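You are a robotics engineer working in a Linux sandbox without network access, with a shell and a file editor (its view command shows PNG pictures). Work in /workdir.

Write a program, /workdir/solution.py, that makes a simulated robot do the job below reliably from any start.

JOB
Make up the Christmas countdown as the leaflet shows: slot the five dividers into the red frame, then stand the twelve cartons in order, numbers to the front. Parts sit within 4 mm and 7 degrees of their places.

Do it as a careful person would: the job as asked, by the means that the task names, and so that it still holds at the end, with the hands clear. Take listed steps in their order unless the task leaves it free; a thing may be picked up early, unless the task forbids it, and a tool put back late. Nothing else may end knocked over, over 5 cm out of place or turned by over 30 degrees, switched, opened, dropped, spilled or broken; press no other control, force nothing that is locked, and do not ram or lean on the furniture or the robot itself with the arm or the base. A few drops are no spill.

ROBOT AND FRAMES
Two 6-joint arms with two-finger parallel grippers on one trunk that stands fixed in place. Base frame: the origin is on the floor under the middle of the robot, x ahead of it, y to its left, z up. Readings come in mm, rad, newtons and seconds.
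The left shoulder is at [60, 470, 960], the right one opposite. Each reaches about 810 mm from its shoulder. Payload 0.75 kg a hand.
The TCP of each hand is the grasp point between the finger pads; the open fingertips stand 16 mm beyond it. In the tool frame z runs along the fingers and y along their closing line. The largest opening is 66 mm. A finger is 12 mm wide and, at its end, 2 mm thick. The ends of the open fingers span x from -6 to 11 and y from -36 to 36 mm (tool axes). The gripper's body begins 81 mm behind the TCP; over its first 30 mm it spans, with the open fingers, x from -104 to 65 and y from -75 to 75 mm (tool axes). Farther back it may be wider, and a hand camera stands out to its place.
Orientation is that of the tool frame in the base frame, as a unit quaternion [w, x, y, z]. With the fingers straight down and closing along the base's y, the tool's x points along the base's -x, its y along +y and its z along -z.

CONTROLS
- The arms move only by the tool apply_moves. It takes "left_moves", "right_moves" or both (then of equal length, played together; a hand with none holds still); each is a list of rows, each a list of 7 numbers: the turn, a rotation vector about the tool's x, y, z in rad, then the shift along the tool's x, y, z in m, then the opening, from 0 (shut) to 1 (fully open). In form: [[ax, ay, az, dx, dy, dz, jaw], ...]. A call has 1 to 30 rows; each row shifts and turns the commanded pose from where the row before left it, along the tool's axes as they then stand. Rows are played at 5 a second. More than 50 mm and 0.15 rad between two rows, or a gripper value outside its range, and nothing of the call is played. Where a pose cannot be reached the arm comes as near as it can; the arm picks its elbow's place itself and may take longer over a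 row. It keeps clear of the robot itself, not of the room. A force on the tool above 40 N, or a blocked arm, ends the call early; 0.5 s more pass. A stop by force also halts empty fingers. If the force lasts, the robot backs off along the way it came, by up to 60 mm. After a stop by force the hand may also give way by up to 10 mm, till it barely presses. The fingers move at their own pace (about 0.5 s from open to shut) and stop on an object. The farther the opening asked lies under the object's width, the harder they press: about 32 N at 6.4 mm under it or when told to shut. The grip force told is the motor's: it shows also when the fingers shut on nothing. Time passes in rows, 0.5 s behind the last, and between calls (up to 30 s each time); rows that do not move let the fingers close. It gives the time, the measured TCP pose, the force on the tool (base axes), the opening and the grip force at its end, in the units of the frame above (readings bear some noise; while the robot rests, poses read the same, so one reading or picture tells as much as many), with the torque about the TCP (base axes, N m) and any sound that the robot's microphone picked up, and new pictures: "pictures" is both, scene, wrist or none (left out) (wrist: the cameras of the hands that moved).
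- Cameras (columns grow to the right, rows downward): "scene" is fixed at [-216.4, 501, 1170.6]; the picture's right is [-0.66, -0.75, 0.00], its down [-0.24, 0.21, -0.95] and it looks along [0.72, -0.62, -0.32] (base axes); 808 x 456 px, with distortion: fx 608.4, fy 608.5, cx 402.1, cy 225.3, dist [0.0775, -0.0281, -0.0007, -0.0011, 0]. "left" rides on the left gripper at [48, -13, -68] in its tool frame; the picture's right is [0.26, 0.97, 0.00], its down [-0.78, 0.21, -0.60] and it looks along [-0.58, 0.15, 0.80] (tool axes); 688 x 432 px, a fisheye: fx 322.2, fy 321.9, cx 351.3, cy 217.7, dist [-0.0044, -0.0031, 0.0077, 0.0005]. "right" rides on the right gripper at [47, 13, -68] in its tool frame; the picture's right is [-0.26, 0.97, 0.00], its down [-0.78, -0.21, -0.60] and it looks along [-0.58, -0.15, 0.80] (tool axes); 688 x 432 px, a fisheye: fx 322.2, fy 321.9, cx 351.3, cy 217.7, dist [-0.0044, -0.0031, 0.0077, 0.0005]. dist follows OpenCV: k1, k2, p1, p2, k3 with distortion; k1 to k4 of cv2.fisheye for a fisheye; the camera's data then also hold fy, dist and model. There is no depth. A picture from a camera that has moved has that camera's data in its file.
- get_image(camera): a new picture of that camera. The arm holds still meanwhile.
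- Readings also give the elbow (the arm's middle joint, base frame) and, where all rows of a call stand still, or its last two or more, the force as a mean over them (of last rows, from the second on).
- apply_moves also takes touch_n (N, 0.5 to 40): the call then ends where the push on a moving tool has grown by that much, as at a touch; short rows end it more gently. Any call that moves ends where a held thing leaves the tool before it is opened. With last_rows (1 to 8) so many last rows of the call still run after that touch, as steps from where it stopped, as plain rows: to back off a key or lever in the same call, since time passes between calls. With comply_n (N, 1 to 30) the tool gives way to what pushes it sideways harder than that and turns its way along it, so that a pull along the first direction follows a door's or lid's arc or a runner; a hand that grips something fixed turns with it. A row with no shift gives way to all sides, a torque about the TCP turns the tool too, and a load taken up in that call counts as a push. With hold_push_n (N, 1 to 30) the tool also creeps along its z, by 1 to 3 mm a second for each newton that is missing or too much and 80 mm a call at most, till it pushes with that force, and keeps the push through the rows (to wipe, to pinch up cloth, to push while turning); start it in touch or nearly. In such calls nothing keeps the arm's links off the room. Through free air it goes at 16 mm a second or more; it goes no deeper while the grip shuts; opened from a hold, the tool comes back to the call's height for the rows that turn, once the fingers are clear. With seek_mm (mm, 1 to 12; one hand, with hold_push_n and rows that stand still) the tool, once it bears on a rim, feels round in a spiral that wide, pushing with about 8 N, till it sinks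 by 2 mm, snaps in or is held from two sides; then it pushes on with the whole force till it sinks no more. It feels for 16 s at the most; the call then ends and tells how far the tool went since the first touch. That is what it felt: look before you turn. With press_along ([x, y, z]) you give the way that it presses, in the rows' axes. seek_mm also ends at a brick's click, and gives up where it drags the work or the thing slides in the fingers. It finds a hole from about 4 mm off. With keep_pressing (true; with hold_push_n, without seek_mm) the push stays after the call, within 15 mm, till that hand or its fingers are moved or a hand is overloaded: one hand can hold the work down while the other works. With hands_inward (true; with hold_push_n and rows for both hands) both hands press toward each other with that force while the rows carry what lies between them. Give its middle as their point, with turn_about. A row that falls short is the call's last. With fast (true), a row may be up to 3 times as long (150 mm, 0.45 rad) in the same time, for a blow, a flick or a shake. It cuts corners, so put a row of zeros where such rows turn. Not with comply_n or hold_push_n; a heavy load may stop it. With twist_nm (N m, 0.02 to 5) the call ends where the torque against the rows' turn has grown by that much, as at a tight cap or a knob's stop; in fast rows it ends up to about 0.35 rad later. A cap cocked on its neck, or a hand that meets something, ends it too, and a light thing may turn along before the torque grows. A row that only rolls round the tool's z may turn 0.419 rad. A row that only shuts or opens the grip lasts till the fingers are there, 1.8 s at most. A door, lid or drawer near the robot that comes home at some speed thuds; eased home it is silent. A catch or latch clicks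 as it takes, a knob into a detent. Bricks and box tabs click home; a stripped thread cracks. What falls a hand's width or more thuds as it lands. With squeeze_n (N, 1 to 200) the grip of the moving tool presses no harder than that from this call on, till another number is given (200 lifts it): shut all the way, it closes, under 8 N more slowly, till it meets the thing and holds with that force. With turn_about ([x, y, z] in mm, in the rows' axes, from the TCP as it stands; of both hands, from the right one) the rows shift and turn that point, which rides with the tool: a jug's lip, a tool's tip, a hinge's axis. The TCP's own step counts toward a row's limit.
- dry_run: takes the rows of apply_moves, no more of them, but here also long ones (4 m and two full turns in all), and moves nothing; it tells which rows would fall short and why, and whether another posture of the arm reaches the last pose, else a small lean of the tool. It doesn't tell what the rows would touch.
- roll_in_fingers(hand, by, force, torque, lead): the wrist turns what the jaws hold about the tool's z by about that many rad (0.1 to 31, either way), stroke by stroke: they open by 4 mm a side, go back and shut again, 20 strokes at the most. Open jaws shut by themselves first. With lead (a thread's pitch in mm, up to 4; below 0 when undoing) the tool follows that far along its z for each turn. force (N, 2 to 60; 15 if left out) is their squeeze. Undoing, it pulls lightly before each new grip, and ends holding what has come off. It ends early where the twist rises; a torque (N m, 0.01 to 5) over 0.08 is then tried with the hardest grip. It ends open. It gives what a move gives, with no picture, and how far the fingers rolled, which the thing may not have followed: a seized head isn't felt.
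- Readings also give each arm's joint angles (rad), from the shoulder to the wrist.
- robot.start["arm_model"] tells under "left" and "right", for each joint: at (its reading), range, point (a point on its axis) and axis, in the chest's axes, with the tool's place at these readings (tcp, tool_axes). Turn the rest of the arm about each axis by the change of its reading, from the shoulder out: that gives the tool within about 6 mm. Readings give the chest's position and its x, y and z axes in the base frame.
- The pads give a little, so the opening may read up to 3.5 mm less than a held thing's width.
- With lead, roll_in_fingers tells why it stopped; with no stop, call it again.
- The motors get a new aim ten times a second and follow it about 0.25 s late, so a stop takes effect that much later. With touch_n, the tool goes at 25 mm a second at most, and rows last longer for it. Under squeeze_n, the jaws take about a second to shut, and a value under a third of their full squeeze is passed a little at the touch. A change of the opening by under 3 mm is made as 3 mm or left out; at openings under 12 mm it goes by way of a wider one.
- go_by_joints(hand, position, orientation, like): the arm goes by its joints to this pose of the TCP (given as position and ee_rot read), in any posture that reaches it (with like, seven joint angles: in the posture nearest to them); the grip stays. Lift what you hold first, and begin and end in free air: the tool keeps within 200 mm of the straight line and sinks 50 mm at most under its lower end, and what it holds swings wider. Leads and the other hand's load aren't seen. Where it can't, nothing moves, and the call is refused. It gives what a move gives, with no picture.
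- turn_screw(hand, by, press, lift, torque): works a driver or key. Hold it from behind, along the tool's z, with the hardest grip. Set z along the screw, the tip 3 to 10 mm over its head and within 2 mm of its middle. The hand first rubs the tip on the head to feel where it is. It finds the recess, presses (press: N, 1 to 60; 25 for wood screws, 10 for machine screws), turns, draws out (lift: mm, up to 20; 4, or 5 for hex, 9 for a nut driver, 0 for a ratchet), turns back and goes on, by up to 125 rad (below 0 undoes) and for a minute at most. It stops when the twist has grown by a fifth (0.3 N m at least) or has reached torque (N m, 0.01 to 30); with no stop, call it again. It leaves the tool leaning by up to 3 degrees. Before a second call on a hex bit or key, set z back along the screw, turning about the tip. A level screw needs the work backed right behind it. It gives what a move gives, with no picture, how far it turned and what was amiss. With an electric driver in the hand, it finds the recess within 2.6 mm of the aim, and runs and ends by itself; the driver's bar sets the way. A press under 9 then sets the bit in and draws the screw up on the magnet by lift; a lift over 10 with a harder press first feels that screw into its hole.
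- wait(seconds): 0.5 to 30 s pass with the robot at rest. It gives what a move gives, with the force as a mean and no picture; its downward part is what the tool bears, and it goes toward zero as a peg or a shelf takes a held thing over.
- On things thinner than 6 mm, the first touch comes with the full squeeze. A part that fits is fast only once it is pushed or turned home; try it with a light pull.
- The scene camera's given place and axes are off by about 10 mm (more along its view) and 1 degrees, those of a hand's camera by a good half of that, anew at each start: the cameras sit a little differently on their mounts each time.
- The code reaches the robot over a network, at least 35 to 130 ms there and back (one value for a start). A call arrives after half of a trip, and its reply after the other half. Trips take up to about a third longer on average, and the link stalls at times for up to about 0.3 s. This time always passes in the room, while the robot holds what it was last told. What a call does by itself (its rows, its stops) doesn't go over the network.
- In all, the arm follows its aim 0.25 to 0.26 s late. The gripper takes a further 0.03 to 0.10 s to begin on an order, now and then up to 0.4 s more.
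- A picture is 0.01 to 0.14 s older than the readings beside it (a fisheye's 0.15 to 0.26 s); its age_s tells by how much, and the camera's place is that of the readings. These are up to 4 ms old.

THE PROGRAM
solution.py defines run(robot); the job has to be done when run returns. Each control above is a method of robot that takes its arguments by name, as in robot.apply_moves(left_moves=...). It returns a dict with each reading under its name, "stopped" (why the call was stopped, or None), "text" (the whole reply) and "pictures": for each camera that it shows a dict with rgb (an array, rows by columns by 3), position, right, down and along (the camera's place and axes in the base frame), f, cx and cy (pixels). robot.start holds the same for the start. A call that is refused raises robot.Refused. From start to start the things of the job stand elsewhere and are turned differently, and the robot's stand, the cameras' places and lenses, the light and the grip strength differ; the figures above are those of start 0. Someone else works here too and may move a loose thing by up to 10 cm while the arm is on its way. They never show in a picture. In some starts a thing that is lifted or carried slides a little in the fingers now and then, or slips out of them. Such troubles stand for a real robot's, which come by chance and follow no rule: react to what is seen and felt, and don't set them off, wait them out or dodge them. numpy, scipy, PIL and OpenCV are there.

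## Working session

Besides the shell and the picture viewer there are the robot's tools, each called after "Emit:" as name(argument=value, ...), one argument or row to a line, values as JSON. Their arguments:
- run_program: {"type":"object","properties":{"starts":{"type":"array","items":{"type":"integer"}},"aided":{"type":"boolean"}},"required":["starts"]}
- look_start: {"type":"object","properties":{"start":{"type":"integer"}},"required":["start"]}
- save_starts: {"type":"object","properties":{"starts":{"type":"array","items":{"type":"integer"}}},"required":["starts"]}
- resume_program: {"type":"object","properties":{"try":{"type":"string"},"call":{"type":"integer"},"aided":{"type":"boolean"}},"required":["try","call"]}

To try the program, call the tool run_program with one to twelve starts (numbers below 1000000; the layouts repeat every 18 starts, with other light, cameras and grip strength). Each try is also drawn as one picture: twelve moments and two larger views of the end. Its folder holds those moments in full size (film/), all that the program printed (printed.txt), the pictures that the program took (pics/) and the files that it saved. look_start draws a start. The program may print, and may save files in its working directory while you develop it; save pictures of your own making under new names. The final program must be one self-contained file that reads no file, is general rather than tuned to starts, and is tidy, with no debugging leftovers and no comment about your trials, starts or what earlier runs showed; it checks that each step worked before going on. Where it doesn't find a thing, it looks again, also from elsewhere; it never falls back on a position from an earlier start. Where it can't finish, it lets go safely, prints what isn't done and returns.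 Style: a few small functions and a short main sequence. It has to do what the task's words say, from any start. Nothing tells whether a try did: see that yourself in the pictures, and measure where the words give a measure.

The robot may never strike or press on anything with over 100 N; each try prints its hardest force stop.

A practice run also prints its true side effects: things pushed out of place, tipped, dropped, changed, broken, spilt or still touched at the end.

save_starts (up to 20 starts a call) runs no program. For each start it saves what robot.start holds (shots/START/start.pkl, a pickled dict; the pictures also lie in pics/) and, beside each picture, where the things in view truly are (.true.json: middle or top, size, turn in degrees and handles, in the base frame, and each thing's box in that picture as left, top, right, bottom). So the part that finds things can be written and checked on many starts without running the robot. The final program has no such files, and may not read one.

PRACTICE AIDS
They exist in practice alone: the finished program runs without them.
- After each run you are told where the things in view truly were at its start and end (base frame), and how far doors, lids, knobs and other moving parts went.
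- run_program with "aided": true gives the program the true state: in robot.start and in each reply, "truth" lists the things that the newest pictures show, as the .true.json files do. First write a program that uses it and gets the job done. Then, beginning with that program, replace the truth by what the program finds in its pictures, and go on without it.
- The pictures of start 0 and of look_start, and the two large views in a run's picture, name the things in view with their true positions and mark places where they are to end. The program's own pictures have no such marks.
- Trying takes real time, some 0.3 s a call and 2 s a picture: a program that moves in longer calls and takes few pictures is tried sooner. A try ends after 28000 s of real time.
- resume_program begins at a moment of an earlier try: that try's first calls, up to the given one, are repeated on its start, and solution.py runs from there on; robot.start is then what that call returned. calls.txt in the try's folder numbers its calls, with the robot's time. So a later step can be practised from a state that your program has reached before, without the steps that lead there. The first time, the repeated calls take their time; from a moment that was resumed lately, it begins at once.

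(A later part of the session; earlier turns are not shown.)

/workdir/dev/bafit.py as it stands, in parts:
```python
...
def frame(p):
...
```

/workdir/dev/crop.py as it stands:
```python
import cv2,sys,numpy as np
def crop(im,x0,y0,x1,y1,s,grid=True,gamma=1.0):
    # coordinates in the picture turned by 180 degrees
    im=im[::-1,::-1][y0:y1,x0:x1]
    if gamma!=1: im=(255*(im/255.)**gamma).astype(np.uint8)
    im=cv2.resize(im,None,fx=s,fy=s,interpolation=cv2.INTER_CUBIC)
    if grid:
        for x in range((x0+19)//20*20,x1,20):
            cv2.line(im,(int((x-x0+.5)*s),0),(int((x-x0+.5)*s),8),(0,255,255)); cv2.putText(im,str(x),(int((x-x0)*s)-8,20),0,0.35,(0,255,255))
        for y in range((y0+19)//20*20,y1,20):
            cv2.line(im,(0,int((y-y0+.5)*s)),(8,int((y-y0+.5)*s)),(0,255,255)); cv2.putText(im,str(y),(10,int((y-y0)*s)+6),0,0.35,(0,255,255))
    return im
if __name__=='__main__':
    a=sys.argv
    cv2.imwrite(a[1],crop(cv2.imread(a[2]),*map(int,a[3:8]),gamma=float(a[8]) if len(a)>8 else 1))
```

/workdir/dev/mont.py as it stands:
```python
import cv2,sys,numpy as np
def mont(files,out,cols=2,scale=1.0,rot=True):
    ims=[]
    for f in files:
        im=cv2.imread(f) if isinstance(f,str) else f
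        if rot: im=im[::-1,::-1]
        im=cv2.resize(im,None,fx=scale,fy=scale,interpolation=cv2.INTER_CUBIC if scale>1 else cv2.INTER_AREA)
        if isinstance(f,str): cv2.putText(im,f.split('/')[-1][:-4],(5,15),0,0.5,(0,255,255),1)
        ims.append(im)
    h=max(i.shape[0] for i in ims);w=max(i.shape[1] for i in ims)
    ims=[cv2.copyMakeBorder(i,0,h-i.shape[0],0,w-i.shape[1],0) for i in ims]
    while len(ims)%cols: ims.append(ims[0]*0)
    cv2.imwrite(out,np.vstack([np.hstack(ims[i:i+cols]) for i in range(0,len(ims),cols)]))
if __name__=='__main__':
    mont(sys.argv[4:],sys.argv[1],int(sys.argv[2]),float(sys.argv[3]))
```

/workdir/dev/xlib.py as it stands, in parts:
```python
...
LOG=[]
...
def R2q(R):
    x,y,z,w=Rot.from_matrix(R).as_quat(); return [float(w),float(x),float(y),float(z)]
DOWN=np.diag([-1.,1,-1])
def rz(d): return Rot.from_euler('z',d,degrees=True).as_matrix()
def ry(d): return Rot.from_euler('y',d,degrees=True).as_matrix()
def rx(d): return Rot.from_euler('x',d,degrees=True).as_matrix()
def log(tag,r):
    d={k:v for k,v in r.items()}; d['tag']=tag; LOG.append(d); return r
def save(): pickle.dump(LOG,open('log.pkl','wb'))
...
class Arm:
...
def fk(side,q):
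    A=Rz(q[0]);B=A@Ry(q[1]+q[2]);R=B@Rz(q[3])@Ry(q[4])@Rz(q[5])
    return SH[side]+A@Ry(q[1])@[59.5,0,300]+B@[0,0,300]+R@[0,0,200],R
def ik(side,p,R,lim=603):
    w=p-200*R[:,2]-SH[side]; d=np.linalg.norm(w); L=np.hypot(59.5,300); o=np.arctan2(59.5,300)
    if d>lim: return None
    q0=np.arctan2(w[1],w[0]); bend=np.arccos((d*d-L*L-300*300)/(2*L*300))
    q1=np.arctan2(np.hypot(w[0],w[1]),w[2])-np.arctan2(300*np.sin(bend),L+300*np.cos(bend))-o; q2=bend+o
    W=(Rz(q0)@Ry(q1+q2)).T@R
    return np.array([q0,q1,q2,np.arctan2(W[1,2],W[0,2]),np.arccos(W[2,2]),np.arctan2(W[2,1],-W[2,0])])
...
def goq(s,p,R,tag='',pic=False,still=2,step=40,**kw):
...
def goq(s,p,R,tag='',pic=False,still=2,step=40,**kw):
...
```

```bash
cd /workdir
cat dev/xlib.py > solution.py; cat >> solution.py <<'EOF'
def run(robot):
    log('start',robot.start)
    rng=np.random.default_rng(1)
    F=np.array([513,80,0.])
    L=Arm(robot,'left');A=Arm(robot,'right')
    for a,sg in ((A,-1),(L,1)):
        a.p,a.R=np.array([300.,sg*400,1000]),DOWN
        r=log('gbj',robot.go_by_joints(hand=a.side,position=a.p.tolist(),orientation=R2q(DOWN))); LOG[-1].update(side=a.side,cmd=(a.p,a.R)); print(r['text'])
    for a,sg in ((A,-1),(L,1)):
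        n=0
        while n<45:
            yaw=rng.choice([0,90,-90])+rng.uniform(-10,10)
            lean=rng.uniform(0,40); az=rng.uniform(-10,100)
            ax=np.array([-sg*np.sin(np.radians(az)),-np.cos(np.radians(az)),0])
            R=Rot.from_rotvec(ax*np.radians(lean)).as_matrix()@rz(yaw)@DOWN
            p=np.array([rng.uniform(330,570),sg*rng.uniform(0,350),rng.uniform(880,910)])
            q=ik(a.side,p,R,598)
            if q is None or abs(q[5])>2.9 or q[4]<.35: continue
            a.goq(p,R,'far',still=2); n+=1
            d=rng.choice([-1,1],6)*np.array([.012,.045,.035,.025,.025,.025]); d[2]=abs(d[2]) if q[2]<.6 else d[2]
            a.goq(*fk(a.side,q+d),'near',still=2)
        a.goq([300,sg*400,1000],DOWN,'park')
    A.goq([330,-170,1000],ry(0)@rx(45)@rz(90)@DOWN,'obs')
    for yaw in (0,90,180,-90):
        L.goq([330,130,1000],rz(yaw-20 if yaw==180 else yaw)@DOWN,'pose'); log('grip',robot.get_image(camera='right')); log('scene',robot.get_image(camera='scene'))
    L.jaw=0
    for yaw in (-90,0):
        L.goq([330,130,1000],rz(yaw)@DOWN,'pose',still=4); log('grip',robot.get_image(camera='right')); log('scene',robot.get_image(camera='scene'))
    save()
EOF
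```

```text
(no output)
```

Emit:
run_program(
  starts=[9],
)

```text
start 9: the program ran to its end; ended at 480 s after 206 calls; force stops 0; side effects: none; picture: runs/006_start9/film.png
truly, at the start (base frame, mm): long divider middle [383.0, 80.0, 759.0], turned -90.0 degrees; long divider middle [328.0, 80.0, 759.0], turned -90.0 degrees; short divider middle [393.0, 305.0, 759.0], turned -90.0 degrees; short divider middle [333.0, 305.0, 759.0], turned -90.0 degrees; short divider middle [373.0, -145.0, 759.0], turned -90.0 degrees; red favor carton middle [573.0, -220.0, 775.0], turned -85.0 degrees; cream favor carton middle [488.0, 230.0, 775.0], turned -98.0 degrees; green favor carton middle [507.0, -133.0, 775.0], turned -43.0 degrees; pink favor carton middle [573.0, 305.0, 775.0], turned -94.0 degrees; teal favor carton middle [583.0, -80.0, 775.0], turned -63.0 degrees; gold favor carton middle [508.0, 389.0, 775.0], turned -132.0 degrees; white favor carton middle [573.0, 230.0, 775.0], turned -85.0 degrees; blue favor carton middle [488.0, -220.0, 775.0], turned -98.0 degrees; orange favor carton middle [488.0, 305.0, 775.0], turned -78.0 degrees; purple favor carton middle [488.0, -70.0, 775.0], turned -94.0 degrees; brown favor carton middle [590.0, 371.0, 775.0], turned 60.0 degrees
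truly, at the end (base frame, mm): long divider middle [383.0, 80.0, 759.0], turned -90.0 degrees; long divider middle [328.0, 80.0, 759.0], turned -90.0 degrees; short divider middle [393.0, 305.0, 759.0], turned -90.0 degrees; short divider middle [333.0, 305.0, 759.0], turned -90.0 degrees; short divider middle [373.0, -145.0, 759.0], turned -90.0 degrees; red favor carton middle [573.0, -220.0, 775.0], turned -85.0 degrees; cream favor carton middle [488.0, 230.0, 775.0], turned -98.0 degrees; green favor carton middle [448.0, -119.0, 775.0], turned -42.0 degrees; pink favor carton middle [573.0, 305.0, 775.0], turned -94.0 degrees; teal favor carton middle [583.0, -80.0, 775.0], turned -63.0 degrees; gold favor carton middle [508.0, 389.0, 775.0], turned -132.0 degrees; white favor carton middle [573.0, 230.0, 775.0], turned -85.0 degrees; blue favor carton middle [488.0, -220.0, 775.0], turned -98.0 degrees; orange favor carton middle [488.0, 305.0, 775.0], turned -78.0 degrees; purple favor carton middle [488.0, -70.0, 775.0], turned -94.0 degrees; brown favor carton middle [590.0, 371.0, 775.0], turned 60.0 degrees
time: 2.1
left_position: [373.4, 250.0, 1064.4]
left_ee_rot: [-0.007, 0.002, 1.0, 0.004]
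left_wrist_force: [1.5, -0.3, 0.3]
left_moment: [-0.04, 0.12, -0.01]
left_width: 66.0
left_grasp_force: 0.0
left_joint angles: [0.611, 0.091, 0.0, 1.443, 0.002, 1.625, 0.607]
left_elbow: [131.0, 419.9, 1252.8]
right_position: [299.9, -399.2, 996.8]
right_ee_rot: [-0.01, 0.001, 1.0, -0.003]
right_wrist_force: [8.1, 2.8, 3.5]
right_moment: [-0.04, 0.19, 0.0]
right_width: 66.0
right_grasp_force: 0.2
right_joint angles: [0.286, -0.321, 0.0, 2.117, 0.002, 1.365, 0.286]
right_elbow: [23.0, -481.0, 1262.8]
chest position: [0.1, -0.0, 960.0]
chest axes: [[1.0, -0.0001, 0.0], [0.0001, 1.0, 0.0], [0.0, 0.0, 1.0]]
time: 3.7
left_position: [300.2, 399.1, 996.5]
left_ee_rot: [-0.008, 0.002, 1.0, 0.003]
left_wrist_force: [7.8, -3.1, 3.1]
left_moment: [0.03, 0.19, -0.01]
left_width: 66.0
left_grasp_force: 0.1
left_joint angles: [0.288, -0.321, 0.0, 2.119, 0.0, 1.361, 0.283]
left_elbow: [22.9, 481.0, 1263.0]
right_position: [299.6, -399.3, 996.5]
right_ee_rot: [-0.01, 0.001, 1.0, -0.003]
right_wrist_force: [8.3, 3.3, 2.7]
right_moment: [-0.01, 0.2, 0.02]
right_width: 66.0
right_grasp_force: 0.1
right_joint angles: [0.286, -0.323, 0.0, 2.119, 0.002, 1.365, 0.286]
right_elbow: [23.0, -481.0, 1262.8]
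chest position: [0.1, -0.0, 960.0]
chest axes: [[1.0, 0.0, 0.0], [0.0, 1.0, 0.0], [0.0, 0.0, 1.0]]
```

```bash
cd /workdir && ls -la . dev runs && cat dev/xlib.py && cat dev/cam.py
```

```text
.:
total 40
drwxr-xr-x  7 agent agent 4096 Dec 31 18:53 .
drwxr-xr-x 22 root  root  4096 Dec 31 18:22 ..
drwxr-xr-x  2 agent agent 4096 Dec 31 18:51 dev
drwxr-xr-x  2 agent agent 4096 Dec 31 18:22 pics
drwxr-xr-x  7 agent agent 4096 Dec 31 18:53 runs
drwxr-xr-x 20 agent agent 4096 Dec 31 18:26 shots
-rw-r--r--  1 agent agent 6190 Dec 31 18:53 solution.py
drwxr-xr-x  3 agent agent 4096 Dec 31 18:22 start0

dev:
total 18772
drwxr-xr-x 2 agent agent    4096 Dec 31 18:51 .
drwxr-xr-x 7 agent agent    4096 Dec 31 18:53 ..
-rw-r--r-- 1 agent agent 1632513 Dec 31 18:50 a.png
-rw-r--r-- 1 agent agent 2091033 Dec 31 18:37 b.png
-rw-r--r-- 1 agent agent    4735 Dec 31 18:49 ba.py
-rw-r--r-- 1 agent agent    1834 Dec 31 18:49 ba2.py
-rw-r--r-- 1 agent agent     515 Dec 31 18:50 ba3.py
-rw-r--r-- 1 agent agent   11962 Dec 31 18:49 ba_T.pkl
-rw-r--r-- 1 agent agent    6011 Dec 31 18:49 bafit.py
-rw-r--r-- 1 agent agent    1598 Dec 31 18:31 cam.py
-rw-r--r-- 1 agent agent     835 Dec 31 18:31 crop.py
-rw-r--r-- 1 agent agent   90081 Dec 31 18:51 err9.pkl
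-rw-r--r-- 1 agent agent    3311 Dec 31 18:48 fing.pkl
-rw-r--r-- 1 agent agent    3958 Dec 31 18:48 fing.py
-rw-r--r-- 1 agent agent 2679263 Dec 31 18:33 left.png
-rw-r--r-- 1 agent agent 3147358 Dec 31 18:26 m0.png
-rw-r--r-- 1 agent agent 3351526 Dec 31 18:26 m1.png
-rw-r--r-- 1 agent agent 3283612 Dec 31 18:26 m2.png
-rw-r--r-- 1 agent agent     795 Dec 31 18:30 mont.py
-rw-r--r-- 1 agent agent 2817901 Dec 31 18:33 right.png
-rw-r--r-- 1 agent agent    4821 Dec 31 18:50 shape.pkl
-rw-r--r-- 1 agent agent     822 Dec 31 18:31 t1.py
-rw-r--r-- 1 agent agent     503 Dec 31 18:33 t2.py
-rw-r--r-- 1 agent agent    1172 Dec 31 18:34 t3.py
-rw-r--r-- 1 agent agent     722 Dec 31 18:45 t4.py
-rw-r--r-- 1 agent agent     444 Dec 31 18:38 t5.py
-rw-r--r-- 1 agent agent     369 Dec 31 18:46 t6.py
-rw-r--r-- 1 agent agent    1711 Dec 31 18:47 t7.py
-rw-r--r-- 1 agent agent    2298 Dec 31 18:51 t8.py
-rw-r--r-- 1 agent agent    4571 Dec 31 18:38 xlib.py

runs:
total 28
drwxr-xr-x 7 agent agent 4096 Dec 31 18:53 .
drwxr-xr-x 7 agent agent 4096 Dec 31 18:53 ..
drwxr-xr-x 4 agent agent 4096 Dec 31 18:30 002_start2
drwxr-xr-x 4 agent agent 4096 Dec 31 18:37 003_start9
drwxr-xr-x 4 agent agent 4096 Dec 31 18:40 004_start9
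drwxr-xr-x 4 agent agent 4096 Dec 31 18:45 005_start9
drwxr-xr-x 4 agent agent 4096 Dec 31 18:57 006_start9
import numpy as np, pickle, cv2
from scipy.spatial.transform import Rotation as Rot
np.set_printoptions(precision=2, suppress=True, linewidth=160)
LOG=[]
def q2R(q): return Rot.from_quat([q[1],q[2],q[3],q[0]]).as_matrix()
def R2q(R):
    x,y,z,w=Rot.from_matrix(R).as_quat(); return [float(w),float(x),float(y),float(z)]
DOWN=np.diag([-1.,1,-1])
def rz(d): return Rot.from_euler('z',d,degrees=True).as_matrix()
def ry(d): return Rot.from_euler('y',d,degrees=True).as_matrix()
def rx(d): return Rot.from_euler('x',d,degrees=True).as_matrix()
def log(tag,r):
    d={k:v for k,v in r.items()}; d['tag']=tag; LOG.append(d); return r
def save(): pickle.dump(LOG,open('log.pkl','wb'))
def rows_between(p0,R0,p1,R1,jaw,step=40,turn=0.12):
    rv=Rot.from_matrix(R0.T@R1).as_rotvec()
    n=int(max(1,np.ceil(np.linalg.norm(p1-p0)/step),np.ceil(np.linalg.norm(rv)/turn)))
    rows=[];R=R0
    for i in range(n):
        d=R.T@(p1-p0)/n/1000
        rows.append([*map(float,rv/n),*map(float,d),jaw])
        R=R@Rot.from_rotvec(rv/n).as_matrix()
    return rows
class Arm:
    def __init__(s,robot,side):
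        s.r=robot;s.side=side;s.last=robot.start;s.jaw=1.0
        s.p,s.R=s.pose()
    def pose(s): return np.array(s.last[s.side+'_position']),q2R(s.last[s.side+'_ee_rot'])
    def go(s,p,R,tag='',pictures='none',step=40,**kw):
        p=np.array(p,float)
        rows=rows_between(s.p,s.R,p,R,s.jaw,step)
        while rows:
            s.last=log(tag,s.r.apply_moves(**{s.side+'_moves':rows[:30]},**({'pictures':pictures} if pictures!='none' else {}),**kw)); rows=rows[30:]
        s.p,s.R=p,R
        mp,mR=s.pose()
        print(tag,s.side,'t',s.last['time'],'cmd',p,'err',mp-p,'rot',np.degrees(Rot.from_matrix(mR@R.T).as_rotvec()),'F',s.last[s.side+'_wrist_force'],'w',s.last[s.side+'_width'],s.last['stopped'])
        return s.last
    def pic(s,tag=''):
        s.r.wait(seconds=0.5)
        r=log(tag,s.r.get_image(camera=s.side)); return r
SH={'left':np.array([60,470,960.]),'right':np.array([60,-470,960.])}
def Ry(a): return np.array([[np.cos(a),0,np.sin(a)],[0,1,0],[-np.sin(a),0,np.cos(a)]])
def Rz(a): return np.array([[np.cos(a),-np.sin(a),0],[np.sin(a),np.cos(a),0],[0,0,1]])
def fk(side,q):
    A=Rz(q[0]);B=A@Ry(q[1]+q[2]);R=B@Rz(q[3])@Ry(q[4])@Rz(q[5])
    return SH[side]+A@Ry(q[1])@[59.5,0,300]+B@[0,0,300]+R@[0,0,200],R
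def ik(side,p,R,lim=603):
    w=p-200*R[:,2]-SH[side]; d=np.linalg.norm(w); L=np.hypot(59.5,300); o=np.arctan2(59.5,300)
    if d>lim: return None
    q0=np.arctan2(w[1],w[0]); bend=np.arccos((d*d-L*L-300*300)/(2*L*300))
    q1=np.arctan2(np.hypot(w[0],w[1]),w[2])-np.arctan2(300*np.sin(bend),L+300*np.cos(bend))-o; q2=bend+o
    W=(Rz(q0)@Ry(q1+q2)).T@R
    return np.array([q0,q1,q2,np.arctan2(W[1,2],W[0,2]),np.arccos(W[2,2]),np.arctan2(W[2,1],-W[2,0])])
def joints(r,side):
    q=np.array(r[side+'_joint angles'])[[0,1,3,4,5,6]]
    return q*([-1,1,1,-1,1,-1] if side=='left' else 1)
def goq(s,p,R,tag='',pic=False,still=2,step=40,**kw):
    p=np.array(p,float)
    rows=rows_between(s.p,s.R,p,R,s.jaw,step)+[[0]*6+[s.jaw]]*still
    while rows:
        last=len(rows)<=30
        s.last=log(tag,s.r.apply_moves(**{s.side+'_moves':rows[:30]},**({'pictures':'wrist'} if pic and last else {}),**kw)); rows=rows[30:]
        LOG[-1]['side']=s.side; LOG[-1]['cmd']=(p,R); LOG[-1]['jaw']=s.jaw
    s.p,s.R=p,R
    if s.last['stopped']: print(tag,'STOPPED',s.last['stopped'])
    return s.last
Arm.goq=goq
def rows_q(side,p0,R0,q0,q1,jaw,step=40,turn=0.12):
    n=1
    while True:
        rows=[];p,R=p0,R0;ok=True
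        for i in range(1,n+1):
            p2,R2=fk(side,q0+(q1-q0)*i/n); rv=Rot.from_matrix(R.T@R2).as_rotvec(); d=R.T@(p2-p)
            if np.linalg.norm(rv)>turn or np.linalg.norm(d)>step: ok=False;break
            rows.append([*map(float,rv),*map(float,d/1000),jaw]); p,R=p2,R2
        if ok: return rows
        n+=1
def goq(s,p,R,tag='',pic=False,still=2,step=40,**kw):
    p=np.array(p,float)
    rows=rows_q(s.side,s.p,s.R,ik(s.side,s.p,s.R,606),ik(s.side,p,R,606),s.jaw,step)+[[0]*6+[s.jaw]]*still
    while rows:
        last=len(rows)<=30
        s.last=log(tag,s.r.apply_moves(**{s.side+'_moves':rows[:30]},**({'pictures':'wrist'} if pic and last else {}),**kw)); rows=rows[30:]
        LOG[-1]['side']=s.side; LOG[-1]['cmd']=(p,R); LOG[-1]['jaw']=s.jaw
        if 'out of reach' in s.last['text']: print(tag,'SHORT',[l for l in s.last['text'].split('\n') if 'reach' in l])
    s.p,s.R=p,R
    if s.last['stopped']: print(tag,'STOPPED',s.last['stopped']); s.p,s.R=s.pose()
    return s.last
Arm.goq=goq
import numpy as np, pickle, cv2, json
from scipy.spatial.transform import Rotation as Rot
from scipy.optimize import least_squares
np.set_printoptions(precision=2, suppress=True, linewidth=160)
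def camRt(p):
    R=np.array([p['right'],p['down'],p['along']],float).T
    U,_,V=np.linalg.svd(R); return U@V,np.array(p['position'],float)
def projc(p,Pc):
    Pc=np.atleast_2d(Pc); k=p['dist']
    if p['model']=='fisheye':
        r=np.hypot(Pc[:,0],Pc[:,1])+1e-9; th=np.arctan2(r,Pc[:,2]); t2=th*th
        s=th*(1+t2*(k[0]+t2*(k[1]+t2*(k[2]+t2*k[3]))))/r
        return np.c_[p['f']*Pc[:,0]*s+p['cx'],p['fy']*Pc[:,1]*s+p['cy']]
    K=np.array([[p['f'],0,p['cx']],[0,p['fy'],p['cy']],[0,0,1]])
    return cv2.projectPoints(Pc.astype(float),np.zeros(3),np.zeros(3),K,np.array(k,float))[0][:,0]
def proj(p,R,t,P): return projc(p,(np.atleast_2d(P)-t)@R)
def rays(p,uv):
    uv=np.atleast_2d(np.array(uv,float)); k=p['dist']
    x=(uv[:,0]-p['cx'])/p['f']; y=(uv[:,1]-p['cy'])/p['fy']
    if p['model']=='fisheye':
        rd=np.hypot(x,y)+1e-9; th=rd.copy()
        for _ in range(8):
            t2=th*th; th=rd/(1+t2*(k[0]+t2*(k[1]+t2*(k[2]+t2*k[3]))))
        return np.c_[x/rd*np.sin(th),y/rd*np.sin(th),np.cos(th)]
    K=np.array([[p['f'],0,p['cx']],[0,p['fy'],p['cy']],[0,0,1]])
    n=cv2.undistortPoints(uv[:,None],K,np.array(k,float))[:,0]; d=np.c_[n,np.ones(len(n))]
    return d/np.linalg.norm(d,axis=1,keepdims=True)
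def loadpic(path):
    p=json.load(open(path[:-4]+'.json')); p['rgb']=cv2.imread(path)[:,:,::-1].copy(); return p
def unrot(uv): return np.array([687,431])-np.array(uv,float)
```

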